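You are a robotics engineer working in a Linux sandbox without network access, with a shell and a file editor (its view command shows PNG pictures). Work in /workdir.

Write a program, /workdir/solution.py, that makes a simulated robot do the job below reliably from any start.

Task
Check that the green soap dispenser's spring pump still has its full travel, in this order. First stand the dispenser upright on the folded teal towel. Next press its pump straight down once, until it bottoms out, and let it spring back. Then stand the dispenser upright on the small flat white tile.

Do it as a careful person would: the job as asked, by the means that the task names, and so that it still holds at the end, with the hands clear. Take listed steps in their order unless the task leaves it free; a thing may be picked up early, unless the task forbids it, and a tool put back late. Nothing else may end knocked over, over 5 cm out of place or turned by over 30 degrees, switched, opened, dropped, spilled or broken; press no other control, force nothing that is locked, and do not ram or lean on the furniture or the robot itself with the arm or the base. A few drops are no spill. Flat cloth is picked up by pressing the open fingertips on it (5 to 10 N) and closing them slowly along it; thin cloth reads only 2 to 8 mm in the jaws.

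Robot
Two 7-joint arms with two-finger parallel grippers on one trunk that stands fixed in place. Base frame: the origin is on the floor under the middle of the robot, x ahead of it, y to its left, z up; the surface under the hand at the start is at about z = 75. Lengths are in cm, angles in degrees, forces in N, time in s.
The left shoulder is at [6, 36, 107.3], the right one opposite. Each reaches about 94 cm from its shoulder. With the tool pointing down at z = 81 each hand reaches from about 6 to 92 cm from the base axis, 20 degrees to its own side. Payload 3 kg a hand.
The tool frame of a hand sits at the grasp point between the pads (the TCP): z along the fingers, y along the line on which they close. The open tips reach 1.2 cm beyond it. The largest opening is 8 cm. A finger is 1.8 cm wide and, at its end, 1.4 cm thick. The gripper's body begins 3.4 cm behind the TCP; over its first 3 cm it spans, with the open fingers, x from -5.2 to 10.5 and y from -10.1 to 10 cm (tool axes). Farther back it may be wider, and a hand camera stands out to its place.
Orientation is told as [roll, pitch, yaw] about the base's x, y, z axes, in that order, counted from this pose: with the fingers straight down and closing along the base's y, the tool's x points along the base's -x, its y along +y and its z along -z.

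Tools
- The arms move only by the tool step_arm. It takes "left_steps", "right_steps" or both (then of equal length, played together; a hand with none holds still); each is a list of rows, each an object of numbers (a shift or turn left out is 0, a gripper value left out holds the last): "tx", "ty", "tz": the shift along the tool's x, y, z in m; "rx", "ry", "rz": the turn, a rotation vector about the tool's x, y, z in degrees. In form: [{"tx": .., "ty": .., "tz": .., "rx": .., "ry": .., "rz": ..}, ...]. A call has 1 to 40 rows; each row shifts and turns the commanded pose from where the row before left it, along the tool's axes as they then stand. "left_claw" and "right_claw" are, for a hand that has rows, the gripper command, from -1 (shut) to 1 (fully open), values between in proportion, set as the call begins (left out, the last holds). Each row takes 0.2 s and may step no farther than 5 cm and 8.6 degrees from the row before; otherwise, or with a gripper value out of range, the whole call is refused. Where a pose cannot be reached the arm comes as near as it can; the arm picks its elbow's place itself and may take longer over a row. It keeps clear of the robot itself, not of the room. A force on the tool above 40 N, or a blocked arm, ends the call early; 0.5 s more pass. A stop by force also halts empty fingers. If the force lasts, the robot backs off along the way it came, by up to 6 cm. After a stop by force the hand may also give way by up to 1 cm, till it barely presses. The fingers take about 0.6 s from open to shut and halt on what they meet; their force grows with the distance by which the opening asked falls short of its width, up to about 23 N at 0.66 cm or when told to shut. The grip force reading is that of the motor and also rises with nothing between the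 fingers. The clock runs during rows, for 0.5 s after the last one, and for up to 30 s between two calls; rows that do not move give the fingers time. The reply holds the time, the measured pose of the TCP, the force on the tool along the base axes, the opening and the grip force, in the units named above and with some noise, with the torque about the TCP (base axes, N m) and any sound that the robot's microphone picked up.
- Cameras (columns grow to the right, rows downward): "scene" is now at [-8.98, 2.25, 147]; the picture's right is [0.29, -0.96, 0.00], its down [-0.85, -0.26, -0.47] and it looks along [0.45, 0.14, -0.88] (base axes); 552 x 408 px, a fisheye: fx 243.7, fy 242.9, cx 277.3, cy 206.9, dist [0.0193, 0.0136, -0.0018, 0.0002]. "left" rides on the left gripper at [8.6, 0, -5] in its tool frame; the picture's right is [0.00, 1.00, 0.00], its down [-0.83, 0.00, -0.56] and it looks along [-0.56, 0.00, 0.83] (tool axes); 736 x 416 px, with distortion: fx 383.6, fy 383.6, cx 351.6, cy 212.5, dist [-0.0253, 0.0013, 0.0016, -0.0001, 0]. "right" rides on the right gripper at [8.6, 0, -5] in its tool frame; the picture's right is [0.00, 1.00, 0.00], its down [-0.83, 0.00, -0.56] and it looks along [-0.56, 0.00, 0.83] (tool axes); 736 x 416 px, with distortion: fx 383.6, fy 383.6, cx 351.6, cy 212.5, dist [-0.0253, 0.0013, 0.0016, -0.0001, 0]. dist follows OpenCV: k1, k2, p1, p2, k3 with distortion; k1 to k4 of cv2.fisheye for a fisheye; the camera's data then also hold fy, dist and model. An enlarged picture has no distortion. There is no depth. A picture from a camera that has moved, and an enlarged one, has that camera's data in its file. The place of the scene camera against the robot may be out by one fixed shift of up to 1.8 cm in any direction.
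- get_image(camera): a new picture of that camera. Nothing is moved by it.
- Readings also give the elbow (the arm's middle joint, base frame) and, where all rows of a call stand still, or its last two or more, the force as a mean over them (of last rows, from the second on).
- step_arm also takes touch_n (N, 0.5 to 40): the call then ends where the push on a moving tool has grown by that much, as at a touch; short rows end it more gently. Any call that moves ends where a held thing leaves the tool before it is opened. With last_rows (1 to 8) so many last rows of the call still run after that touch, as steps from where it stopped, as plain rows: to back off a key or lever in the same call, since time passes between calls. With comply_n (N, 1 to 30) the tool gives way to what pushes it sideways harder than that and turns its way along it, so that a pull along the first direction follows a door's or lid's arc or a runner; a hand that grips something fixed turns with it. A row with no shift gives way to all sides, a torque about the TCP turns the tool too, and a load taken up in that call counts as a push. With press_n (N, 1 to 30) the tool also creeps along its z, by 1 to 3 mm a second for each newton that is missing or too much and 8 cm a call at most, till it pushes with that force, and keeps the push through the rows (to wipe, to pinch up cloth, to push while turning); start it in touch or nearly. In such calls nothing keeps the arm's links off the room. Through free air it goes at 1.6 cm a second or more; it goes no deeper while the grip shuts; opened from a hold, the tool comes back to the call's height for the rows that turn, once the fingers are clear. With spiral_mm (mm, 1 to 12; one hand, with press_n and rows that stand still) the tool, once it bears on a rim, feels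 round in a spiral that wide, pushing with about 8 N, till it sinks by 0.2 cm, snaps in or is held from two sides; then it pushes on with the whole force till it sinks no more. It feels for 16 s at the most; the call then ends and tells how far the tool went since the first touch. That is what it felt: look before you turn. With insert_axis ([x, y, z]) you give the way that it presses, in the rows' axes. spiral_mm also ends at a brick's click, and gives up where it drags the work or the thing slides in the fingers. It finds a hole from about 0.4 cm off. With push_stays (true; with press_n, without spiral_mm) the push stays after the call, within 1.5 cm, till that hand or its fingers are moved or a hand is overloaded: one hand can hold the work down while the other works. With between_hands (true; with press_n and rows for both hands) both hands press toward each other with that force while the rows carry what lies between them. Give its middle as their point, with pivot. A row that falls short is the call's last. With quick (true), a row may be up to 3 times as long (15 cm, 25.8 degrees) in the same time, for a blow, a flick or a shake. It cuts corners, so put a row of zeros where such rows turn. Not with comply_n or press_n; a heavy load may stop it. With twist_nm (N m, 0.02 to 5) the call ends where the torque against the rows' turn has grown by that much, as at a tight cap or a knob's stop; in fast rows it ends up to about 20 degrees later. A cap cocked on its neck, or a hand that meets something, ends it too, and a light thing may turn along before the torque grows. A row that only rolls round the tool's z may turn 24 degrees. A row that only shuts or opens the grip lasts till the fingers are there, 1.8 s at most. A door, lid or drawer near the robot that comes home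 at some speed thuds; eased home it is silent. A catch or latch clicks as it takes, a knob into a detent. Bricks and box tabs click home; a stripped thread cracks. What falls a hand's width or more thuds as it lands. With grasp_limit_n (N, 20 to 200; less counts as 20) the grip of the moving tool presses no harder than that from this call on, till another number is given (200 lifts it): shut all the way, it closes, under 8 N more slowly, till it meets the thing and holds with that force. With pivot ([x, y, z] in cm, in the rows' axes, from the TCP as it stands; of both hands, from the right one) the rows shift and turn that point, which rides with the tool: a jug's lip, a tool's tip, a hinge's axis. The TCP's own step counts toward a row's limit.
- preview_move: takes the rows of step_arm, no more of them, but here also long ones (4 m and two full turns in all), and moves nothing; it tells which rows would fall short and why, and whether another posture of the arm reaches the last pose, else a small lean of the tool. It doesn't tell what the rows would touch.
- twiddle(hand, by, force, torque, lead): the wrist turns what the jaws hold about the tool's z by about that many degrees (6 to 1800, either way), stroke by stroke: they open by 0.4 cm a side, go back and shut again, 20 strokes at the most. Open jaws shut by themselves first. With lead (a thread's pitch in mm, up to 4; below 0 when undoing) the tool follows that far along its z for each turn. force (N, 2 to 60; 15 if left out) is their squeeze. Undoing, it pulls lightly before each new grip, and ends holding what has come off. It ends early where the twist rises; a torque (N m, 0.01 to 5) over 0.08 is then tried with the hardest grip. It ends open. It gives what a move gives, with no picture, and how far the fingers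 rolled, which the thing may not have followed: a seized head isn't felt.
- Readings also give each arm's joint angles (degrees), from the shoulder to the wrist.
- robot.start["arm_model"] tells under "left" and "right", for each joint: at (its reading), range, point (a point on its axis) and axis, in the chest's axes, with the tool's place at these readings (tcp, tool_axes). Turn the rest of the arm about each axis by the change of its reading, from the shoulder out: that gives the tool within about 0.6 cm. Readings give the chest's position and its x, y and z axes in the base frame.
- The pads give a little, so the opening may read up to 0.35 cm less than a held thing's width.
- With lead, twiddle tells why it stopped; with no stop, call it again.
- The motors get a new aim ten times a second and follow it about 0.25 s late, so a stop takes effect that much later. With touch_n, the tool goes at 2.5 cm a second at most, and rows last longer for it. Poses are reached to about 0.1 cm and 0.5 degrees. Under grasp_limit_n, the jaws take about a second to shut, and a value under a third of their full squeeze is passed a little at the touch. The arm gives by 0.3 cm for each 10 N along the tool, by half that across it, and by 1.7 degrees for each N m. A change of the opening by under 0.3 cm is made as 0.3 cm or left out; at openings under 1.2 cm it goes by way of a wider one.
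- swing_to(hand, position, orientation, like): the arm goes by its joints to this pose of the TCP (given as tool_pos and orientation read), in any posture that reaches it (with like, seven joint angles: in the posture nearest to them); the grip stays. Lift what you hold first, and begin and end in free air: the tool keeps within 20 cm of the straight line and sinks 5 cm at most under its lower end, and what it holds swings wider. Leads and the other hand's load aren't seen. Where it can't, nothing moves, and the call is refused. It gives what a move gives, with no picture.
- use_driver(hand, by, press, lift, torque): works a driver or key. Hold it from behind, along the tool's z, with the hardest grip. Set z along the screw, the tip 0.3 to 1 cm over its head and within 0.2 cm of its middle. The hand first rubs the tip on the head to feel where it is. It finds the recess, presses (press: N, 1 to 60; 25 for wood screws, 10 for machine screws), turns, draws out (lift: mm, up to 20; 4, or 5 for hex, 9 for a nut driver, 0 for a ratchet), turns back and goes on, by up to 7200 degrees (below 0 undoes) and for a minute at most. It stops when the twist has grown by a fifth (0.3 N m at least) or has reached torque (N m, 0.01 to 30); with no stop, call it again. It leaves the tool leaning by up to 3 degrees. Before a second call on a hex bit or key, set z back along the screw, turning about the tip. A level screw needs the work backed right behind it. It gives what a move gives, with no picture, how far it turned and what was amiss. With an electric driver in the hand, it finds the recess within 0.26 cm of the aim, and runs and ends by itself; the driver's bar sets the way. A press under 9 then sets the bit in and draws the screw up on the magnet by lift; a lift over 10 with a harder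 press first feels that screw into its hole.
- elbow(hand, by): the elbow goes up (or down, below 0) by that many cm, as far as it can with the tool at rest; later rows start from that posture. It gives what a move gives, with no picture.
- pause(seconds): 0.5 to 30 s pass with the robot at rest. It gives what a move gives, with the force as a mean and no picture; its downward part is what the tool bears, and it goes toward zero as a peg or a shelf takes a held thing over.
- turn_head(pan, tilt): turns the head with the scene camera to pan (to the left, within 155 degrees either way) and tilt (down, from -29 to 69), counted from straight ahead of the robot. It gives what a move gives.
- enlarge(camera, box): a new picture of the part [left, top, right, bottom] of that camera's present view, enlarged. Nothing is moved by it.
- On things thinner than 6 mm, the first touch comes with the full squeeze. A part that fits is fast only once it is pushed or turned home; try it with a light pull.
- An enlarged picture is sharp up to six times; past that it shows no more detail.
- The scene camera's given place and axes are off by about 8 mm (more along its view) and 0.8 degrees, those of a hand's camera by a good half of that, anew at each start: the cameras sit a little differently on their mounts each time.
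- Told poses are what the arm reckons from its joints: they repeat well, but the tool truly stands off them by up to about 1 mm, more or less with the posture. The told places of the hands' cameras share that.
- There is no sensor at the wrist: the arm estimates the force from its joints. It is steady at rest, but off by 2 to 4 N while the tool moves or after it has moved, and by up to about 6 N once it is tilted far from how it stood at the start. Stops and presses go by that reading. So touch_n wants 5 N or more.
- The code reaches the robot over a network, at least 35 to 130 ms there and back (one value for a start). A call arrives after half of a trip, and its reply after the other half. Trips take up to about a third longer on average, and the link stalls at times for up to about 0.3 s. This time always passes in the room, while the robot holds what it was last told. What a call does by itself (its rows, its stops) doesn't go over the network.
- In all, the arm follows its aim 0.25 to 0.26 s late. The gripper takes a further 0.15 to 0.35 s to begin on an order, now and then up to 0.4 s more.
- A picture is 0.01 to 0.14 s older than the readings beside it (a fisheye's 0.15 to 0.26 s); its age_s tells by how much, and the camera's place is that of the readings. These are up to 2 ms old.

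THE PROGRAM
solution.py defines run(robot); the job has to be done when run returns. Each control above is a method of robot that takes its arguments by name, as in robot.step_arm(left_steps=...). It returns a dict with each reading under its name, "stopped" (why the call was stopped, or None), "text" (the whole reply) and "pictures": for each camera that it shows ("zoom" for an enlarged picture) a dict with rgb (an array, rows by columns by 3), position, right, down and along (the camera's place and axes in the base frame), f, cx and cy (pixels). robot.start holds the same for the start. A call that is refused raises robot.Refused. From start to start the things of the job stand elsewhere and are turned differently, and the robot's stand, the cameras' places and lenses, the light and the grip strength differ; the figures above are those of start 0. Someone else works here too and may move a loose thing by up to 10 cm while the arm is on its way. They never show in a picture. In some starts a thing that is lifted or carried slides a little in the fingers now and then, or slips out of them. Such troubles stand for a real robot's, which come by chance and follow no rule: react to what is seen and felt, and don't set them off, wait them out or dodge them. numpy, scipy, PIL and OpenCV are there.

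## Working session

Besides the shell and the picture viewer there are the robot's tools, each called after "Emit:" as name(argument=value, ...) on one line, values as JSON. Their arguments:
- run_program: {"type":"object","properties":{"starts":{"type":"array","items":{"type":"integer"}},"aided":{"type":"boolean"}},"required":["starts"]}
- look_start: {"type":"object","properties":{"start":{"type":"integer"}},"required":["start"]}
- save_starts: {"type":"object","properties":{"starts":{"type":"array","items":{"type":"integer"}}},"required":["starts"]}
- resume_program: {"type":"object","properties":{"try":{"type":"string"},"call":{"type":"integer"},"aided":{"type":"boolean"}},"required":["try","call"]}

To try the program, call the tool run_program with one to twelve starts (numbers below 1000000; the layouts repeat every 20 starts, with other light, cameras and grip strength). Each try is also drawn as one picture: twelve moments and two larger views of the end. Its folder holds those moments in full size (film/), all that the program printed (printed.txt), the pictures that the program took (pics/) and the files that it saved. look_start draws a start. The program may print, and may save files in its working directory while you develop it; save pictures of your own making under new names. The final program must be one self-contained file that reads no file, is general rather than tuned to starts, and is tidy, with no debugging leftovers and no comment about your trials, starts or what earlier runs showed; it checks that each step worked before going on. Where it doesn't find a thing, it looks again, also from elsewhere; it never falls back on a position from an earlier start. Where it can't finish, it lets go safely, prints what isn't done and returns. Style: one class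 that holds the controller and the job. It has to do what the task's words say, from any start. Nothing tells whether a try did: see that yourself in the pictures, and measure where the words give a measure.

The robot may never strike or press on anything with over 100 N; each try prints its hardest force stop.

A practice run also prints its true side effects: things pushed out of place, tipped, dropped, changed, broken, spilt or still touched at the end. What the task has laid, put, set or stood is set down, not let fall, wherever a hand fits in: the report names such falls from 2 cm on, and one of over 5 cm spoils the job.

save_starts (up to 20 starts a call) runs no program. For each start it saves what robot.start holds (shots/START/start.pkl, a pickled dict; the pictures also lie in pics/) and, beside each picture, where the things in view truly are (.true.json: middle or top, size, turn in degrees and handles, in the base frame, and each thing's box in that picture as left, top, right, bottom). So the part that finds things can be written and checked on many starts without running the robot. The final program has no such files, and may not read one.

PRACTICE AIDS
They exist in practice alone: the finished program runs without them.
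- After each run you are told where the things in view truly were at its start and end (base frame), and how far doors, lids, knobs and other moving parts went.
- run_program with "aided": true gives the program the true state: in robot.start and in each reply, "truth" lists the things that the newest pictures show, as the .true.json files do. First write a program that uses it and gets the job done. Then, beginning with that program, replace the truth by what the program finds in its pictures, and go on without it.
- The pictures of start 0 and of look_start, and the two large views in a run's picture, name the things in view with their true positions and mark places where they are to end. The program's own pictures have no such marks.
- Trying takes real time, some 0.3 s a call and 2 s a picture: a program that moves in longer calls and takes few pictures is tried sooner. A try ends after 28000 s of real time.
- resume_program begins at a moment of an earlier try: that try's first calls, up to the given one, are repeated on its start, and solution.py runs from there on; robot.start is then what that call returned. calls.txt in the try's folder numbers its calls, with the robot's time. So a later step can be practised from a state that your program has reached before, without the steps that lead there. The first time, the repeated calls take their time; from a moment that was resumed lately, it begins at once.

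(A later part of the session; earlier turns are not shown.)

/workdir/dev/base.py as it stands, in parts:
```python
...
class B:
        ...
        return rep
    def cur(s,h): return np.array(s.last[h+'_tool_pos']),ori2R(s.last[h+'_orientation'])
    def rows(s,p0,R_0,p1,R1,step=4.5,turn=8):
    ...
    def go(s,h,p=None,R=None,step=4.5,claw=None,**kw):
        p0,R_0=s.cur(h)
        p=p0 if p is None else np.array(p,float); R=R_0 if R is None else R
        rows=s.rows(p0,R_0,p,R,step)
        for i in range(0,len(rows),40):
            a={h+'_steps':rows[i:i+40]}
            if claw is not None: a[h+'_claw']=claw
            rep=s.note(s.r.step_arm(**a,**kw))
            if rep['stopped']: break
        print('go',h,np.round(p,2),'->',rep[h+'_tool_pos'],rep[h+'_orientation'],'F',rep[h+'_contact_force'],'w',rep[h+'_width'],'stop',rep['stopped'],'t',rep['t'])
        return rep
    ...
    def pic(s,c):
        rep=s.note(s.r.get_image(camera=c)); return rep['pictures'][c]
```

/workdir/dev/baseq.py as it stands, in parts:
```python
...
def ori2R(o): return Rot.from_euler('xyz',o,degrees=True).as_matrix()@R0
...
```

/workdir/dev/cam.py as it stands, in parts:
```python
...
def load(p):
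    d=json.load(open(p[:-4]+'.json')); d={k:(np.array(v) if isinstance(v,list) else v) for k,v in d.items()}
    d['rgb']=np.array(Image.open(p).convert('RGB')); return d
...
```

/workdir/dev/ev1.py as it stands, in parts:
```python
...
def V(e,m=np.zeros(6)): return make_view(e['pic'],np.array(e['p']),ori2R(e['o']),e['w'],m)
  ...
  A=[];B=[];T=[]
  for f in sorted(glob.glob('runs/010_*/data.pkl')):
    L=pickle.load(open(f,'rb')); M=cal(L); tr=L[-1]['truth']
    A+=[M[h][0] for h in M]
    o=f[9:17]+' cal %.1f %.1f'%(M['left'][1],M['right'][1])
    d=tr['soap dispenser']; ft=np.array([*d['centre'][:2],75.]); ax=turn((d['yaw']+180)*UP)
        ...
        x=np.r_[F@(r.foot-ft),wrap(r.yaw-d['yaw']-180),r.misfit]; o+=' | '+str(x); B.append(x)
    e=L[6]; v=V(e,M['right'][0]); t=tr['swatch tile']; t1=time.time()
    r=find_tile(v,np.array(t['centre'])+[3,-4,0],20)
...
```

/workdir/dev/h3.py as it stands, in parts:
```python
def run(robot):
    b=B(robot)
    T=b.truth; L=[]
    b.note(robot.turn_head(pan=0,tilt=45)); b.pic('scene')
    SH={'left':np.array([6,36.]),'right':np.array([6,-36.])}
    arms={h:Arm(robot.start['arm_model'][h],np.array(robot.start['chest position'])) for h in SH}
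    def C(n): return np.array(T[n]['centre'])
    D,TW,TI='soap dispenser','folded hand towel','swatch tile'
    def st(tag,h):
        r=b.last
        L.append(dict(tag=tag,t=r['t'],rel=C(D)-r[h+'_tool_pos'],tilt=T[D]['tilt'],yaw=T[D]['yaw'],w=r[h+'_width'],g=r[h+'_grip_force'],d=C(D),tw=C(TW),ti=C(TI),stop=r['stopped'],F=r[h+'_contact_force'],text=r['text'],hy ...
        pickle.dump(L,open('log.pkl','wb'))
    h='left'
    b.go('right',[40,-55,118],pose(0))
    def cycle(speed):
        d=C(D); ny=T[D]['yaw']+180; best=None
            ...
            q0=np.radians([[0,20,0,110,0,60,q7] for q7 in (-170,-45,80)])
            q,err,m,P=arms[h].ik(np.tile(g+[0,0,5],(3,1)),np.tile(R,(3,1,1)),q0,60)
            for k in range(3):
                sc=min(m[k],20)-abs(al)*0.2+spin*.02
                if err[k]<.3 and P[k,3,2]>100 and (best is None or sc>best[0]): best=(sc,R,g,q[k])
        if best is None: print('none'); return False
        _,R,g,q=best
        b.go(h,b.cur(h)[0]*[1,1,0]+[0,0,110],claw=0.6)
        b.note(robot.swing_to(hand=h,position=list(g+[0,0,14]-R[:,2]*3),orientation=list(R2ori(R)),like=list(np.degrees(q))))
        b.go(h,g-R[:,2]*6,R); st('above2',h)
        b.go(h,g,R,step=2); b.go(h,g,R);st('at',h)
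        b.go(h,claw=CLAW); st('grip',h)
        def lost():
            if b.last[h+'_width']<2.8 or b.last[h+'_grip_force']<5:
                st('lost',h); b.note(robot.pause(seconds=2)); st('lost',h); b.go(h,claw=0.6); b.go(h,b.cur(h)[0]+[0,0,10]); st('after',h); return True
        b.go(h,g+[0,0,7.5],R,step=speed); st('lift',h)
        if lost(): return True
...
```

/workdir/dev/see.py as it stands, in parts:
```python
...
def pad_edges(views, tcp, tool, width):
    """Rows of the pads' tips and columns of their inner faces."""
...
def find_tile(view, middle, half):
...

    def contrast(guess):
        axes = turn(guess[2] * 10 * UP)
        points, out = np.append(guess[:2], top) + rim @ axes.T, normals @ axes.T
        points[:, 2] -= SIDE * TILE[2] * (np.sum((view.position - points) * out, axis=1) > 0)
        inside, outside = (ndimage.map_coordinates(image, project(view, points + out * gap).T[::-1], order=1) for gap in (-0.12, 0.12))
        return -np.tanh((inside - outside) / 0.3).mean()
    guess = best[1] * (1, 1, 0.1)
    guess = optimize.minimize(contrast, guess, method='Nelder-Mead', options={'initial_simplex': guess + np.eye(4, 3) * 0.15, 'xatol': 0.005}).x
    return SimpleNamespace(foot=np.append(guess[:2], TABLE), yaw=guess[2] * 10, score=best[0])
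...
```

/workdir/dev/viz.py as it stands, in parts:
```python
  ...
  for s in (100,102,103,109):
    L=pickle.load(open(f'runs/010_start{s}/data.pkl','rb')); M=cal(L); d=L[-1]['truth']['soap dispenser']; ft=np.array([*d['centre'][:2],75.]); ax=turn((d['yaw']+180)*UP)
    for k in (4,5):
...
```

```bash
cd /workdir; sed -i 's/^SIDE=1/SIDE=0/' dev/see.py; cat > /tmp/a.py <<'E'
import sys; sys.path.insert(0,'dev')
from ev1 import *
for s in (102,104,108):
    L=pickle.load(open(f'runs/010_start{s}/data.pkl','rb'))
    for e in L:
        try: x=pad_edges([V(e)],np.array(e['p']),ori2R(e['o']),e['w'])
        except Exception as ex: x=ex
        R=ori2R(e['o']); ax=np.array([e['pic'][q] for q in ('right','down','along')])@R
        print(s,e['hand'][0],e['tag'],x,e['w'],R.T@(e['pic']['position']-e['p']),np.round(ax[2],4).tolist())
E
python3 /tmp/a.py
```

```text
102 l s1 [342.8  219.42 342.64 518.54] 7.99 [ 8.69  0.   -5.01] [-0.5626, -0.0024, 0.8266]
102 r s1 [362.68 197.7  364.95 508.67] 7.99 [ 8.61  0.   -5.05] [-0.5633, -0.0012, 0.8263]
102 l s2 [342.79 219.42 342.65 519.22] 7.99 [ 8.68 -0.03 -4.92] [-0.5624, -0.0016, 0.8269]
102 r s2 [362.71 197.64 365.03 508.83] 7.99 [ 8.62 -0.   -5.03] [-0.5634, -0.0019, 0.8262]
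102 l hover [342.79 219.35 192.68 505.81] 7.99 [ 8.57 -0.09 -5.04] [-0.564, 0.0015, 0.8258]
102 l pre [342.78 219.37 342.62 518.57] 7.99 [ 8.53 -0.04 -5.02] [-0.5648, 0.0017, 0.8253]
102 r tile [362.91 197.46 365.99 508.38] 7.99 [ 8.6   0.03 -5.06] [-0.5611, 0.0016, 0.8277]
104 l s1 [327.92 210.62 329.07 492.43] 8.01 [ 8.56  0.05 -4.99] [-0.563, -0.0007, 0.8265]
104 r s1 [320.25 217.36 318.58 508.11] 8.01 [ 8.61  0.01 -5.03] [-0.5623, -0.0011, 0.827]
104 l s2 [328.   210.59 329.11 492.18] 8.01 [ 8.51  0.06 -5.02] [-0.5617, -0.0022, 0.8274]
104 r s2 [320.29 217.48 318.66 508.09] 8.01 [ 8.61 -0.03 -5.04] [-0.5622, -0.0007, 0.8269]
104 l hover [328.02 210.51 328.97 491.84] 8.01 [ 8.65 -0.08 -4.98] [-0.5622, 0.0012, 0.827]
104 l pre [327.97 210.52 329.   491.83] 8.01 [ 8.61 -0.05 -4.96] [-0.5631, 0.0003, 0.8264]
104 r tile [320.33 217.37 319.01 508.14] 8.01 [ 8.6  -0.   -5.07] [-0.561, -0.0001, 0.8277]
108 l s1 [325.06 209.19 326.06 495.7 ] 8.0 [ 8.62  0.09 -5.02] [-0.5614, -0.0021, 0.8275]
108 r s1 [351.93 185.68 350.63 487.17] 8.0 [ 8.57  0.03 -5.11] [-0.5625, -0.0026, 0.8269]
108 l s2 [325.18 209.19 326.09 495.61] 8.0 [ 8.58  0.1  -5.01] [-0.5614, -0.0025, 0.8275]
108 r s2 [351.98 185.71 350.6  487.21] 8.0 [ 8.59  0.01 -5.01] [-0.5624, -0.0016, 0.8268]
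108 l hover [344.11 207.02 326.   495.6 ] 8.0 [ 8.69 -0.18 -4.89] [-0.5638, 0.0036, 0.826]
108 l pre [326.51 208.61 326.1  495.54] 8.0 [ 8.61 -0.05 -4.96] [-0.5638, 0.0007, 0.826]
108 r tile [253.87 260.21 351.89 486.95] 8.0 [ 8.58 -0.05 -4.93] [-0.5627, 0.0026, 0.8267]
```

```bash
cd /workdir; cat > dev/main.py <<'E'
"""Stand the soap dispenser on the towel, press its pump once, and stand it on the tile.

Lengths are in cm, angles in degrees, forces in N. A pose is a pair (position, axes as columns).
The dispenser is held by its collar, with the fingers slanting down from behind the nozzle and
the hand camera on top, where it looks down on the work.
"""
from types import SimpleNamespace

import cv2
import numpy as np
from scipy import ndimage, optimize
from scipy.spatial.transform import Rotation

HANDS = ('left', 'right')
UP = np.array([0.0, 0.0, 1.0])
FINGERS_DOWN = np.diag([-1.0, 1.0, -1.0])

TABLE = 75.0
TOWEL = np.array([23.8, 17.6, 5.5])
TILE = np.array([9.0, 6.0, 0.6])
COLLAR_WIDTH = 3.0
PUMP_TOP = 16.5
PUMP_TRAVEL = 1.3

SLANT = 47.0                # of the fingers, from the vertical
GRIP_HEIGHT = 12.75         # of the grasp point over the dispenser's foot
GRIP_OPENING = 2.35         # full squeeze on the collar, yet wider than the pump's head
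CLEARANCE = 2.0             # under the foot of the carried dispenser
STRIDE = 3.0                # carried between two checks of the grip
CLUTTER_HEIGHT = 10.0
TRAVEL_HEIGHT = 108.0
VIEWPOINTS = (((58, 12), (58, -38)), ((44, 28), (44, -28)), ((68, 36), (66, -20)), ((42, 10), (45, -52)))


def turn(vector):
    return Rotation.from_rotvec(vector, degrees=True).as_matrix()


def turn_between(first, second):
    return Rotation.from_matrix(first.T @ second).as_rotvec(degrees=True)


def wrap(angle, period=360):
    return (angle + period / 2) % period - period / 2


def bearing(vector):
    return np.degrees(np.arctan2(vector[1], vector[0]))


def direction(heading):
    return np.array([np.cos(np.radians(heading)), np.sin(np.radians(heading)), 0.0])


def apart(first, second):
    return np.linalg.norm((first - second)[:2])


def at_height(point, z):
    return np.array([point[0], point[1], z])


def lean_of(axis):
    """The shortest turn from straight up to this axis."""
    normal = np.cross(UP, axis)
    return normal / max(np.linalg.norm(normal), 1e-9) * np.degrees(np.arccos(np.clip(axis[2], -1, 1)))


def thing(foot, axes, misfit=0.0):
    return SimpleNamespace(foot=foot, axes=axes, misfit=misfit, yaw=bearing(axes[:, 0]),
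                           tilt=np.linalg.norm(lean_of(axes[:, 2])))


def outside(block, size, point):
    """How far a point lies outside a block's outline; below zero within it."""
    return np.max(np.abs((point - block.foot) @ block.axes)[:2] - size[:2] / 2)


def grip_pose(foot, heading, slant=SLANT):
    axes = turn(heading * UP) @ turn((0, -slant, 0)) @ FINGERS_DOWN @ turn(180 * UP)
    return foot + GRIP_HEIGHT * UP - 0.3 * direction(heading), axes


def backed(pose, back, up=0.0):
    return pose[0] - back * pose[1][:, 2] + up * UP, pose[1]


def rows_along(start, poses, step, spin):
    rows = []
    for goal in poses:
        shift, rotation = goal[0] - start[0], turn_between(start[1], goal[1])
        count = int(max(1, np.ceil(np.linalg.norm(shift) / step), np.ceil(np.linalg.norm(rotation) / spin)))
        for k in range(count):
            local = shift @ start[1] @ turn(rotation * k / count) / 100
            rows.append(dict(zip(('tx', 'ty', 'tz', 'rx', 'ry', 'rz'), (np.append(local, rotation) / count).tolist())))
        start = goal
    return rows


def ways_between(start, goal):
    """Paths through free air, with the wrist turning the short way round and the long way."""
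    if apart(start[0], goal[0]) < 5 and np.linalg.norm(turn_between(start[1], goal[1])) < 25:
        return [[(at_height(start[0], max(start[0][2], goal[0][2])), start[1]), goal]]
    leans = [lean_of(-pose[1][:, 2]) for pose in (start, goal)]
    twists = [bearing((turn(-lean) @ pose[1] @ FINGERS_DOWN)[:, 0]) for lean, pose in zip(leans, (start, goal))]
    ends = [at_height(pose[0], max(pose[0][2], TRAVEL_HEIGHT)) for pose in (start, goal)]
    short = wrap(twists[1] - twists[0])
    return [[(ends[0] + share * (ends[1] - ends[0]),
              turn(leans[0] + share * (leans[1] - leans[0])) @ turn((twists[0] + share * twist) * UP) @ FINGERS_DOWN)
             for share in np.linspace(0, 1, 3 + int(abs(twist) / 50))] + [goal]
            for twist in (short, short - np.copysign(360, short))]


def stack(sections, least, most):
    """Convex slabs between rounded sections (height, half length, half width, squareness).

    Least and most bound how much of the thing's own colour a slab shows.
    """
    angle = np.linspace(0, 2 * np.pi, 32, endpoint=False)
    circle = np.column_stack([np.cos(angle), np.sin(angle)])
    rings = [np.column_stack([circle / np.linalg.norm(circle, power, axis=1)[:, None] * (a, b), np.full(32, z)])
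             for z, a, b, power in sections]
    return [(np.vstack(pair), least, most) for pair in zip(rings, rings[1:])]


PUMP_HEAD = np.array([(x, side * y, z) for x, y in ((-1.05, 0.77), (-0.75, 1.07), (0.65, 1.07), (3.8, 0.48))
                      for side in (-1, 1) for z in (15.25 + 0.1 * max(x, 0), 16.45)])
BOTTLE_MODEL = (stack([(0, 3.7, 2.3, 2.8), (1.2, 3.92, 2.52, 2.8)], 1, 1)
                + stack([(1.2, 3.92, 2.52, 2.8), (7, 3.92, 2.52, 2.6)], 0, 1)
                + stack([(7, 3.92, 2.52, 2.6), (8.2, 3.58, 2.26, 2.3), (9, 2.92, 1.92, 2), (10, 2, 1.55, 2),
                         (11, 1.25, 1.22, 2), (11.8, 1.22, 1.22, 2)], 1, 1)
                + stack([(11.8, 1.53, 1.53, 2), (13.25, 1.53, 1.53, 2)], 0, 0)
                + stack([(13.3, 0.4, 0.4, 2), (15.2, 0.4, 0.4, 2)], 0, 0)
                + [(PUMP_HEAD, 0, 0)])
TOWEL_MODEL = stack([(0, 11, 8.8, 10), (2.7, 11.9, 8.8, 10), (5.5, 11, 8.8, 10)], 1, 1)


def camera_axes(picture):
    return np.array([picture[key] for key in ('right', 'down', 'along')])


def project(view, points):
    local = (points - view.position) @ view.axes.T
    return view.centre + view.f * local[..., :2] / np.maximum(local[..., 2:], 0.5)


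def on_plane(view, pixel, z):
    ray = np.append((pixel - view.centre) / view.f, 1) @ view.axes
    return view.position + ray * (z - view.position[2]) / min(ray[2], -0.1)


def develop(picture):
    """A picture freed of distortion and colour cast, with maps of the dispenser's and the towel's colour."""
    f, centre = picture['f'], np.array([picture['cx'], picture['cy']])
    lens, ideal = (np.array([[f, 0, centre[0]], [0, fy, centre[1]], [0, 0, 1]]) for fy in (picture.get('fy', f), f))
    maps = cv2.initUndistortRectifyMap(lens, np.array(picture.get('dist', np.zeros(5))), None, ideal,
                                       picture['rgb'].shape[1::-1], cv2.CV_32FC1)
    rgb = cv2.remap(picture['rgb'].astype(np.float32), *maps, cv2.INTER_LINEAR, borderMode=cv2.BORDER_REPLICATE)
    sample = rgb[::4, ::4].reshape(-1, 3)
    white = np.median(sample[sample.min(1) >= np.percentile(sample.min(1), 75)], axis=0)
    rgb = cv2.GaussianBlur(rgb / np.maximum(white, 1), (0, 0), 0.8)
    r, g, b = cv2.split(rgb)
    green = np.clip(((g - np.maximum(r, b)) / (g + 0.08) - 0.035) / 0.06, 0, 1)
    teal = np.clip(((np.minimum(g, b) - r) / (g + 0.08) - 0.15) / 0.15, 0, 1) * (1 - green)
    return SimpleNamespace(rgb=rgb, green=green, teal=teal, f=f, centre=centre, clear=np.ones_like(g),
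                           light=np.log(rgb.mean(2) + 0.05))


def masked(view, solids, margin=2):
    """The view without what these convex solids hide."""
    hidden = np.zeros(view.clear.shape, np.uint8)
    for points in solids:
        cv2.fillConvexPoly(hidden, cv2.convexHull(project(view, points).astype(np.int32)), 1)
    hidden = cv2.dilate(hidden, np.ones((2 * margin + 1,) * 2, np.uint8))
    return SimpleNamespace(**{**vars(view), 'clear': view.clear * (1 - hidden)})


def past_bottle(view, bottle):
    return masked(view, [bottle.foot + points @ bottle.axes.T for points, _, _ in BOTTLE_MODEL], 6)


def window(view, colour, middle, radius):
    """The square part of a colour map round a point, at a fixed size."""
    half = view.f * radius / max((middle - view.position) @ view.axes[2], radius / 2)
    corner, scale = project(view, middle) - half, 64 / half
    affine = np.column_stack([np.eye(2) * scale, -corner * scale])
    seen, clear = (cv2.warpAffine(cv2.GaussianBlur(image, (0, 0), 0.4 / scale), affine, (128, 128))
                   for image in (colour, view.clear))
    return SimpleNamespace(f=view.f * scale, centre=(view.centre - corner) * scale, position=view.position,
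                           axes=view.axes, seen=seen, clear=clear)


def render(part, model, foot, axes):
    canvas = np.zeros((384, 384, 3), np.uint8)
    level = (part.position - foot) @ axes[:, 2]
    for points, least, most in sorted(model, key=lambda slab: -abs(slab[0][:, 2].mean() - level)):
        outline = cv2.convexHull((project(part, foot + points @ axes.T) * 24 + 8).astype(np.int32))
        cv2.fillConvexPoly(canvas, outline, (255 * least, 255 * most, 0), shift=3)
    small = cv2.resize(canvas, (128, 128), interpolation=cv2.INTER_AREA).astype(np.float32) / 255
    return small[..., 0], small[..., 1]


def mismatch(part, model, foot, axes, blur):
    least, most = render(part, model, foot, axes)
    return cv2.GaussianBlur((part.seen - np.clip(part.seen, least, most)) * part.clear, (0, 0), blur).ravel()


def refine(parts, model, guess, slack, blurs=(4, 4, 2, 2, 1, 1, 1)):
    """Fit a model's pose to colour maps; slack is how far it may be off along and about x, y and z."""
    slack = np.array(slack, float)
    free = np.flatnonzero(slack)
    steps = np.diag([0.1, 0.1, 0.15, 1.0, 1.0, 1.5])[free]

    def pose(change):
        axes = turn(change[3:]) @ guess.axes
        return guess.foot + change[:3] + 8 * (guess.axes[:, 2] - axes[:, 2]), axes

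    def errors(change, blur):
        return np.concatenate([mismatch(part, model, *pose(change), blur) for part in parts]
                              + [1.5 * change[free] / slack[free]])

    change = np.zeros(6)
    for blur in blurs:
        slopes = [(errors(change + step, blur) - errors(change - step, blur)) / (2 * step.sum()) for step in steps * blur]
        change[free] -= np.linalg.lstsq(np.transpose(slopes), errors(change, blur), rcond=None)[0]
    area = sum((part.seen * part.clear).sum() for part in parts)
    return thing(*pose(change), np.square(errors(change, 1)).sum() / max(area, 30))


def blobs(view, colour, z, least_area):
    """Where the largest patches of a colour lie on the plane at height z."""
    mask = cv2.morphologyEx((colour * view.clear > 0.5).astype(np.uint8), cv2.MORPH_OPEN, np.ones((3, 3), np.uint8))
    _, _, stats, centres = cv2.connectedComponentsWithStats(cv2.morphologyEx(mask, cv2.MORPH_CLOSE, np.ones((9, 9), np.uint8)))
    spots = [(stats[k, 4], on_plane(view, centres[k], z)) for k in 1 + np.argsort(-stats[1:, 4])[:3]]
    return [spot for area, spot in spots if area * (np.linalg.norm(spot - view.position) / view.f) ** 2 > least_area]


def centred(part, model, foot, axes):
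    """A guess at a pose, shifted level till the model's colour lies on the colour seen."""
    least, most = render(part, model, foot, axes)
    seen, drawn = (on_plane(part, np.array(ndimage.center_of_mass(image * part.clear + 1e-6))[::-1], foot[2] + 6 * axes[2, 2])
                   for image in (part.seen, 0.7 * least + 0.3 * most))
    foot = foot + seen - drawn
    return thing(foot, axes, np.square(mismatch(part, model, foot, axes, 2)).sum())


def best(found, limit):
    return min((item for item in found if item and item.misfit < limit), key=lambda item: item.misfit, default=None)


def fit_bottle(view, guess, slack, blurs=(4, 4, 2, 2, 1, 1, 1)):
    part = window(view, view.green, guess.foot + 6 * guess.axes[:, 2], 7.5)
    return refine([part], BOTTLE_MODEL, guess, slack, blurs)


def find_bottle(view):
    """The dispenser in a view, standing or lying, on the table or on the towel."""
    found = []
    for spot in blobs(view, view.green, TABLE + 8, 3):
        part = window(view, view.green, spot, 12)
        for roll, half in ((None, 0), (90, 2.5), (0, 3.9), (180, 3.9), (270, 2.5)):
            rest = np.eye(3) if roll is None else turn((0, 90, 0)) @ turn(roll * UP)
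            guesses = []
            for level in (TABLE, TABLE + TOWEL[2]):
                middle = on_plane(view, project(view, spot), level + (half or 7))
                for yaw in range(0, 360, 30):
                    axes = turn(yaw * UP) @ rest
                    guesses.append(centred(part, BOTTLE_MODEL, middle - 7 * axes[:, 2], axes))
            guesses.sort(key=lambda guess: guess.misfit)
            for guess in guesses[:4 if roll is None else 1]:
                found.append(fit_bottle(view, guess, (3, 3, 2, 0, 0, 30)))
            if best(found, 0.12):
                break
        if best(found, 0.12):
            break
    bottle = best(found, 1.5)
    return bottle and best([fit_bottle(view, bottle, (3, 3, 2, 10, 10, 30))], 0.4)


def find_towel(views, last=None):
    if last:
        parts = [window(view, view.teal, last.foot + 4 * UP, 22) for view in views]
        towel = refine(parts, TOWEL_MODEL, last, (1, 1, 0, 0, 0, 5))
        if towel.misfit < 0.08:
            return towel
    found = []
    for view in views:
        for spot in blobs(view, view.teal, TABLE + 4, 100)[:1]:
            parts = [window(other, other.teal, spot, 22) for other in views]
            guesses = [refine(parts, TOWEL_MODEL, thing(at_height(spot, TABLE), turn(yaw * UP)), (5, 5, 0, 0, 0, 30), (8, 8, 4))
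                       for yaw in (0, 45, 90, 135)]
            found.append(refine(parts, TOWEL_MODEL, best(guesses, np.inf), (5, 5, 0, 0, 0, 30)))
        if best(found, 0.08):
            break
    return best(found, 0.25)


def from_above(view, image, middle, half, z, pitch):
    """An image laid on the plane at height z, with rows along x and columns along y."""
    ticks = np.arange(-half, half + pitch / 2, pitch)
    grid = np.stack(np.broadcast_arrays(middle[0] + ticks[:, None], middle[1] + ticks, z), axis=-1)
    return cv2.remap(image.astype(np.float32), project(view, grid).astype(np.float32), None, cv2.INTER_LINEAR)


def plain_parts(view):
    """Where a view shows something neither dark nor coloured."""
    return view.clear * (view.rgb.min(2) > np.maximum(0.3, 0.7 * view.rgb.max(2))) * (view.green < 0.5)


def fit_tile(view, guess):
    """Move the tile's outline onto the edges of a light patch; misfit is the share of it that finds no edge."""
    normals = np.repeat([(1, 0, 0), (-1, 0, 0), (0, 1, 0), (0, -1, 0)], 30, axis=0)
    rim = (normals + np.cross(UP, normals) * np.tile(np.linspace(-0.85, 0.85, 30), 4)[:, None]) * TILE / 2 + TILE[2] * UP

    def sample(image, change, gap):
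        points = guess.foot + change * (1, 1, 0) + (rim + gap * normals) @ (turn(10 * change[2] * UP) @ guess.axes).T
        return ndimage.map_coordinates(image, project(view, points).T[::-1], order=1)

    seen = sample(view.clear, np.zeros(3), 0) > 0.9
    if min(seen[:60].sum(), seen[60:].sum()) < 6:
        return None

    def contrast(change, scale=0.3):
        return np.tanh((sample(view.light, change, -0.12) - sample(view.light, change, 0.12))[seen] / scale).mean()

    change = optimize.minimize(lambda change: -contrast(change), np.zeros(3), method='Nelder-Mead',
                               options={'initial_simplex': np.eye(4, 3) * 0.2, 'xatol': 0.005}).x
    return thing(guess.foot + change * (1, 1, 0), turn(10 * change[2] * UP) @ guess.axes, 1 - contrast(change, 0.08))


def find_tile(view, middle, half):
    """Search the table round a point for a patch of the tile's size that is lighter than all four sides."""
    pitch = 0.2
    light = from_above(view, view.light, middle, half, TABLE + TILE[2], pitch)
    plain = from_above(view, plain_parts(view), middle, half, TABLE + TILE[2], pitch)
    size = len(light)
    a, b = np.round(TILE[:2] / 2 / pitch).astype(int)
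    found = []
    for yaw in range(0, 180, 4):
        spin = cv2.getRotationMatrix2D(((size - 1) / 2,) * 2, -yaw, 1)
        turned, valid = (cv2.warpAffine(image, spin, (size, size)) for image in (light, plain))
        sides = []
        for axis, reach, box in ((0, a, (2 * b - 3, 1)), (1, b, (1, 2 * a - 3))):
            rise = np.clip((np.roll(turned, -1, axis) - np.roll(turned, 1, axis)) / 0.12, -1, 1)
            sides += [np.roll(cv2.blur(sign * rise * np.roll(valid, -2 * sign, axis), box), sign * reach, axis) for sign in (1, -1)]
        score = (np.mean(sides, axis=0) + np.min(sides, axis=0)) / 2 * cv2.blur(valid, (2 * b + 9, 2 * a + 9))
        spot = np.append(np.unravel_index(score.argmax(), score.shape), 0) * pitch - (half, half, 0)
        found.append(thing(at_height(middle, TABLE) + turn(yaw * UP) @ spot, turn(yaw * UP), 1 - score.max()))
    tile = best(found, 0.55)
    return tile and best([fit_tile(view, tile)], 0.35)


def find_clutter(views):
    """Points of the table that show something dark or coloured in every view, other than dispenser and towel."""
    middle, half = np.array([65.0, 0.0]), 70
    seen = plain = 0
    for view in views:
        seen = seen + from_above(view, view.clear * (view.green + view.teal < 0.3), middle, half, TABLE + 1, 1)
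        plain = plain + from_above(view, plain_parts(view), middle, half, TABLE + 1, 1)
    return np.argwhere(ndimage.binary_opening((seen > 0.9) & (plain < 0.5), np.ones((2, 2)))) + middle - half


def pad_edges(views, expected):
    """For each finger pad, the picture row of its tip and the column of its inner face."""
    bright = np.max([view.rgb.max(2) for view in views], axis=0)
    edges = []
    for side, (column, row) in zip((-1, 1), expected.astype(int)):
        box = np.s_[row - 20:row + 20, column - 30:column + 30]
        labels, _ = ndimage.label(ndimage.binary_opening(bright < 1.6 * np.percentile(bright[box], 15), iterations=3))
        rows, columns = np.nonzero(labels == np.bincount(labels[box].ravel(), minlength=2)[1:].argmax() + 1)
        if not 1500 < len(rows) < 12000 or abs(rows.min() - row) > 90:
            return None
        top, inner = rows.min(), side * (side * columns).min()
        across = bright[top - 6:top + 7, inner + side * 25 - 10:inner + side * 25 + 10].mean(1)
        along = bright[top + 30:top + 38, inner - 6:inner + 7].mean(0)
        for profile, middle in ((across, top), (along, inner)):
            slope = np.diff(profile) ** 4
            edges.append(middle + slope @ np.arange(-5.5, 6) / slope.sum())
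    return np.array(edges)


def find_mount(views, told, width):
    """The camera's true place and axes on the hand, from where it shows the open finger pads."""
    def camera(error):
        return SimpleNamespace(f=views[0].f, centre=views[0].centre, position=told.position + error[:3],
                               axes=told.axes @ turn(error[3:]))

    edges = pad_edges(views, project(camera(np.zeros(6)), np.array([(0.9, side * (width / 2 + 0.2), 0) for side in (-1, 1)])))
    if edges is None:
        return None
    marks = np.array([(x, side * (width / 2 + y), z) for side in (-1, 1) for x, y, z in ((0.72, 0.45, 1.2), (-0.6, 0, 1))])
    fit = optimize.least_squares(lambda error: np.append((project(camera(error), marks)[range(4), (1, 0, 1, 0)] - edges) / 0.6,
                                                         error / (0.5, 0.5, 0.5, 0.3, 0.3, 0.3)), np.zeros(6))
    return camera(fit.x) if fit.cost < 12 else None


class DispenserCheck:
    """The controller and the job. A step that does not work out raises RuntimeError and is tried anew."""

    def __init__(self, robot):
        self.robot = robot
        self.now = dict(robot.start)
        self.shoulder, self.told = {}, {}
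        for hand in HANDS:
            self.shoulder[hand] = np.add(robot.start['chest position'], robot.start['arm_model'][hand]['point'][0])
            (tcp, axes), picture = self.pose(hand), robot.start['pictures'][hand]
            self.told[hand] = SimpleNamespace(position=(picture['position'] - tcp) @ axes, axes=camera_axes(picture) @ axes)
        self.mount = dict.fromkeys(HANDS)
        self.bottle = self.towel = self.tile = self.clutter = None
        self.hand = 'left'
        self.held = None            # the dispenser's pose in the tool frame while it is gripped

    # Moving

    def call(self, control, **arguments):
        reply = getattr(self.robot, control)(**arguments)
        self.now.update(reply)
        return reply

    def pose(self, hand):
        axes = Rotation.from_euler('xyz', self.now[hand + '_orientation'], degrees=True).as_matrix() @ FINGERS_DOWN
        return np.array(self.now[hand + '_tool_pos']), axes

    def play(self, hand, rows, opening=None, **options):
        """Run rows; returns why they were stopped, if they were."""
        if opening is not None:
            options[hand + '_claw'] = opening / 4 - 1
        for first in range(0, len(rows), 40):
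            stopped = self.call('step_arm', **{hand + '_steps': rows[first:first + 40]}, **options)['stopped']
            if stopped:
                return stopped
        return None

    def rest(self, hand, count, opening=None):
        self.play(hand, [{'tz': 0.0}] * count, opening)

    def move(self, hand, poses, step=4.0, spin=8.0, opening=None):
        for path in (poses, poses[-1:]):
            stopped = self.play(hand, rows_along(self.pose(hand), path, step, spin), opening)
            if stopped:
                raise RuntimeError(f'the {hand} arm was stopped: {stopped}')
            tcp, axes = self.pose(hand)
            shift, rotation = np.linalg.norm(tcp - poses[-1][0]), np.linalg.norm(turn_between(axes, poses[-1][1]))
            if shift < 0.4 and rotation < 2:
                return
            if shift > 3 or rotation > 15:
                break
        raise RuntimeError(f'the {hand} arm fell short')

    def in_reach(self, hand, poses):
        rows = rows_along(self.pose(hand), poses, 100, 60)
        try:
            return 'fall short' not in self.robot.preview_move(**{hand + '_steps': rows})['text']
        except self.robot.Refused:
            return False

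    def way_to(self, hand, goal, then=()):
        """A path to a pose from which the arm can go on through further ones."""
        return next((way for way in ways_between(self.pose(hand), goal) if self.in_reach(hand, way + list(then))), None)

    def travel(self, hand, goal):
        way = self.way_to(hand, goal)
        if way:
            self.move(hand, way, opening=8)
            return
        tcp, axes = self.pose(hand)
        self.play(hand, rows_along((tcp, axes), [(at_height(tcp, max(tcp[2], TRAVEL_HEIGHT + 4)), axes)], 4, 8))
        self.call('swing_to', hand=hand, position=goal[0].tolist(),
                  orientation=Rotation.from_matrix(goal[1] @ FINGERS_DOWN).as_euler('xyz', degrees=True).tolist(),
                  like=list(self.robot.start[hand + '_joint angles']))

    def park(self, hand):
        spot = np.array([38.0, np.copysign(50, self.shoulder[hand][1]), 118.0])
        if np.linalg.norm(self.pose(hand)[0] - spot) > 2:
            self.travel(hand, (spot, FINGERS_DOWN))

    # Seeing

    def shoot(self, hand):
        picture = self.call('get_image', camera=hand)['pictures'][hand]
        view = develop(picture)
        axes = camera_axes(picture).T @ self.told[hand].axes
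        view.tool = picture['position'] - axes @ self.told[hand].position, axes
        return view

    def placed(self, hand, view):
        """A view with its camera's true pose and the fingers masked."""
        (tcp, axes), mount, half = view.tool, self.mount[hand], self.now[hand + '_width'] / 2
        view.position, view.axes = tcp + axes @ mount.position, mount.axes @ axes.T
        outline = ((0, 1.25), (1.45, 1.25), (2.9, -1.5), (0, -3))
        return masked(view, [tcp + np.array([(x, side * (half + y), z) for x in (-0.95, 0.95) for y, z in outline]) @ axes.T
                             for side in (-1, 1)])

    def look(self):
        return self.placed(self.hand, self.shoot(self.hand))

    def survey(self):
        """Look over the table with both hands, from more places till all things of the job are found."""
        shots = {hand: [] for hand in HANDS}
        for count, spots in enumerate(VIEWPOINTS):
            for hand in sorted(HANDS, key=lambda hand: hand != self.hand):
                self.travel(hand, (at_height(spots[HANDS.index(hand)], 117.0), turn((0, 12, 0)) @ FINGERS_DOWN))
            for hand in HANDS:
                shots[hand].append(self.shoot(hand))
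                if count and not self.mount[hand]:
                    self.mount[hand] = find_mount(shots[hand], self.told[hand], self.now[hand + '_width'])
            if not count or not all(self.mount.values()):
                continue
            views = [self.placed(hand, shots[hand][-age]) for age in range(1, count + 2) for hand in HANDS]
            self.bottle = self.bottle or best(map(find_bottle, views), np.inf)
            if self.bottle:
                self.settle()
                views = [past_bottle(view, self.bottle) for view in views]
            self.towel = self.towel or find_towel(views) or find_towel(views[:2])
            self.tile = self.tile or best((find_tile(view, view.position + (15, 0, 0), 45) for view in views), np.inf)
            if self.bottle and self.towel and self.tile:
                self.clutter = find_clutter(views)
                return
        missing = [name for name in ('bottle', 'towel', 'tile') if not getattr(self, name)]
        raise RuntimeError('not found: ' + ', '.join(missing))

    def settle(self):
        pass

    def surface(self, point):
        """The height of what lies under a point."""
        for block, size in ((self.towel, TOWEL), (self.tile, TILE)):
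            if block and outside(block, size, point) < 0:
                return TABLE + size[2]
        return TABLE

    def sight_bottle(self):
        """Measure the free dispenser from where the hand is; returns the view."""
        view = self.look()
        near = self.bottle and best([fit_bottle(view, self.bottle, (1, 1, 1, 5, 5, 15))], 0.15)
        self.bottle = near or find_bottle(view)
        if not self.bottle:
            raise RuntimeError('the dispenser is not where it was')
        self.sight_towel(past_bottle(view, self.bottle))
        level = self.surface(self.bottle.foot)
        if self.bottle.tilt < 3.5 and abs(self.bottle.foot[2] - level) < 1.2:
            upright = thing(at_height(self.bottle.foot, level), turn(self.bottle.yaw * UP))
            self.bottle = fit_bottle(view, upright, (1, 1, 0, 0, 0, 15), (2, 1, 1))
        return view

    def sight_towel(self, view):
        """Follow the towel if the view shows enough of it, or of its place; tells whether it has moved."""
        last = self.towel
        if not last:
            return False
        part = window(view, view.teal, last.foot + 4 * UP, 22)
        drawn = render(part, TOWEL_MODEL, last.foot, last.axes)[0]
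        if (drawn * part.clear).sum() < 0.3 * drawn.sum():
            return False
        self.towel = find_towel([view], last)
        return not self.towel or apart(self.towel.foot, last.foot) > 2

    # Planning

    def twist(self, hand, spot, heading):
        """How far the wrist is turned from the middle of its range."""
        middle = 30 if hand == 'right' else -30
        return wrap(heading - bearing(spot - self.shoulder[hand]) + 180 - middle)

    def strain(self, hand, spot, heading):
        """How awkward it is for a hand to hold the dispenser at a spot with the fingers on this heading."""
        tcp, axes = grip_pose(at_height(spot, TABLE + 3), heading)
        wrist = tcp - 21 * axes[:, 2]
        along = (wrist - self.shoulder[hand]) @ axes[:, 2]
        across = np.sqrt(np.sum((wrist - self.shoulder[hand]) ** 2) - along ** 2)
        stretch = np.hypot(across - 8.8, along)
        if stretch > 71.5 or wrist[0] > 88 or abs(wrist[1]) > 68:
            return np.inf
        return ((max(0, stretch - 58) / 6) ** 2 + (max(0, abs(self.twist(hand, spot, heading)) - 125) / 35) ** 2
                + (max(0, 35 - stretch) / 10) ** 2)

    def carries(self, start, yaw, goal, endings):
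        """Ways to take the dispenser from start to goal, cheapest first; endings gives the cost of each final yaw."""
        options = []
        for hand in HANDS:
            for skew in range(-90, 91, 10):
                first = self.strain(hand, start, yaw - skew) + (skew / 25) ** 2
                if not np.isfinite(first):
                    continue
                for final, cost in endings.items():
                    swing = (self.twist(hand, goal, final - skew) - self.twist(hand, start, yaw - skew)
                             + wrap(bearing(goal - self.shoulder[hand]) - bearing(start - self.shoulder[hand])))
                    cost = cost + first + self.strain(hand, goal, final - skew) + abs(swing) / 70
                    if np.isfinite(cost):
                        options.append(SimpleNamespace(cost=cost, hand=hand, skew=skew, swing=swing, goal=goal, final=final))
        return sorted(options, key=lambda option: option.cost)

    def goal(self, target):
        """Where the foot is to stand on the towel or the tile, and the cost of each yaw there."""
        if target == 'tile':
            return self.tile.foot + TILE[2] * UP, {self.tile.yaw: 0, self.tile.yaw + 180: 0}
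        middle = self.towel.foot + TOWEL[2] * UP
        far = max(self.shoulder.values(), key=lambda shoulder: apart(shoulder, middle))
        spot = middle - np.clip(apart(far, middle) - 84, 0, 3) * direction(bearing(middle - far))
        return spot, self.onward(spot, 'tile')

    def onward(self, spot, target):
        goal = self.goal(target)
        return {yaw: min([option.cost for option in self.carries(spot, yaw, *goal)[:1]] + [40]) for yaw in range(0, 360, 15)}

    def headroom(self, point):
        """The height that the carried foot has to pass over at a point."""
        levels = [TABLE + size[2] for block, size in ((self.towel, TOWEL), (self.tile, TILE))
                  if block and outside(block, size, point) < 5.5]
        if len(self.clutter) and np.linalg.norm(self.clutter - point[:2], axis=1).min() < 5:
            levels.append(TABLE + CLUTTER_HEIGHT)
        return max(levels, default=TABLE)

    def route(self, start, goal, count=0):
        """Points a stride apart from start to goal, bent round clutter."""
        routes = []
        for bend in (0, 5, -5, 10, -10, 16, -16):
            via = (start + goal) / 2 + bend * direction(bearing(goal - start) + 90)
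            length = apart(start, via) + apart(via, goal)
            shares = np.linspace(0, 2, 1 + max(count, 1, int(np.ceil(length / STRIDE))))
            points = [start + min(share, 1) * (via - start) + max(share - 1, 0) * (goal - via) for share in shares]
            if via[0] >= min(start[0], goal[0]):
                routes.append((length + sum(self.headroom(point) - TABLE for point in points), len(routes), points))
        return min(routes)[2]

    def lookout(self, start, heading):
        """A spot over the table beside the tile from which the loaded hand's camera shows it."""
        spots = [self.tile.foot + 11.5 * direction(heading + angle) for angle in range(85, 276, 10)]
        return min(spots, key=lambda spot: apart(spot, start) + 3 * (self.headroom(spot) - TABLE)
                   + 10 * max(0, min(start[0], self.tile.foot[0]) - spot[0]))

    def plan(self, target):
        """The cheapest carry that the arms can do: to the target, or else to a stop on the way."""
        start, yaw = self.bottle.foot, self.bottle.yaw
        goal, endings = self.goal(target)
        options = self.carries(start, yaw, goal, endings)
        if not options or options[0].cost > 9:
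            for spot in [start] + [point for point in self.route(start, goal)[::3] if self.headroom(point) <= TABLE]:
                spot = at_height(spot, self.surface(spot))
                options += self.carries(start, yaw, spot, {final: cost + 4 for final, cost in self.onward(spot, target).items()})
        for option in sorted(options, key=lambda option: option.cost)[:60]:
            self.park(HANDS[option.hand == 'left'])
            heading = yaw - option.skew
            grip, end = grip_pose(start, heading), grip_pose(option.goal, heading + option.swing)
            option.target = target if option.goal is goal else None
            stop = self.lookout(start, heading + option.swing) if option.target == 'tile' else option.goal
            shares = np.linspace(0, 1, 5 + int(abs(option.swing) / 50))
            path = [grip_pose(at_height(start + share * (stop - start), TABLE + 6), heading + share * option.swing) for share in shares]
            way = self.way_to(option.hand, backed(grip, 7, 5), [backed(grip, 6), grip, *path, end, backed(end, 6), backed(end, 0, 7)])
            if way:
                option.way = way
                return option
        raise RuntimeError('no arm can carry the dispenser from there')

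    # Handling

    def reach_for(self, target):
        """Bring a hand over the dispenser, ready for a carry that suits how it stands when seen from close by."""
        for _ in range(4):
            option, expected = self.plan(target), self.bottle
            self.hand = option.hand
            self.move(self.hand, option.way, opening=8)
            self.sight_bottle()
            if not self.towel or self.bottle.tilt > 20:
                break
            if apart(self.bottle.foot, expected.foot) < 2 and abs(wrap(self.bottle.yaw - expected.yaw)) < 12:
                option.swing -= wrap(self.bottle.yaw - expected.yaw)
                return option
        raise RuntimeError('things are not as they were')

    def grasp(self, skew):
        def aim():
            lean = turn(lean_of(self.bottle.axes[:, 2]))
            tcp, axes = grip_pose(np.zeros(3), self.bottle.yaw - skew)
            return self.bottle.foot + lean @ tcp, lean @ axes

        expected = aim()
        self.move(self.hand, [backed(expected, 6)], step=2.5)
        self.sight_bottle()
        if np.linalg.norm(aim()[0] - expected[0]) > 1 or np.linalg.norm(turn_between(aim()[1], expected[1])) > 10:
            raise RuntimeError('the dispenser has moved')
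        self.move(self.hand, [backed(aim(), 5), aim()], step=1.5)
        self.close_on_collar()

    def close_on_collar(self):
        self.rest(self.hand, 2, COLLAR_WIDTH + 0.8)
        self.rest(self.hand, 3, GRIP_OPENING)
        tcp, axes = self.pose(self.hand)
        self.held = thing((self.bottle.foot - tcp) @ axes, axes.T @ self.bottle.axes)
        self.check_grip()

    def carried(self, tool=None):
        tcp, axes = tool or self.pose(self.hand)
        return thing(tcp + axes @ self.held.foot, axes @ self.held.axes)

    def check_grip(self):
        for _ in range(2):
            if abs(self.now[self.hand + '_width'] - COLLAR_WIDTH) < 0.25 and self.now[self.hand + '_grip_force'] > 5:
                return
            self.rest(self.hand, 1)
        raise RuntimeError('the collar is not in the jaws')

    def sight_held(self):
        """Measure how the dispenser sits in the fingers; returns the view past it."""
        view = self.look()
        return past_bottle(view, self.carried(view.tool))

    def carry(self, goal, swing):
        """Take the dispenser low over the surfaces to a spot, turning it on the way."""
        start = self.carried()
        points = self.route(start.foot, goal, int(np.ceil(abs(swing) / 14)))
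        for k in range(1, len(points)):
            level = max(self.headroom(points[k - 1]), self.headroom(points[k])) + CLEARANCE
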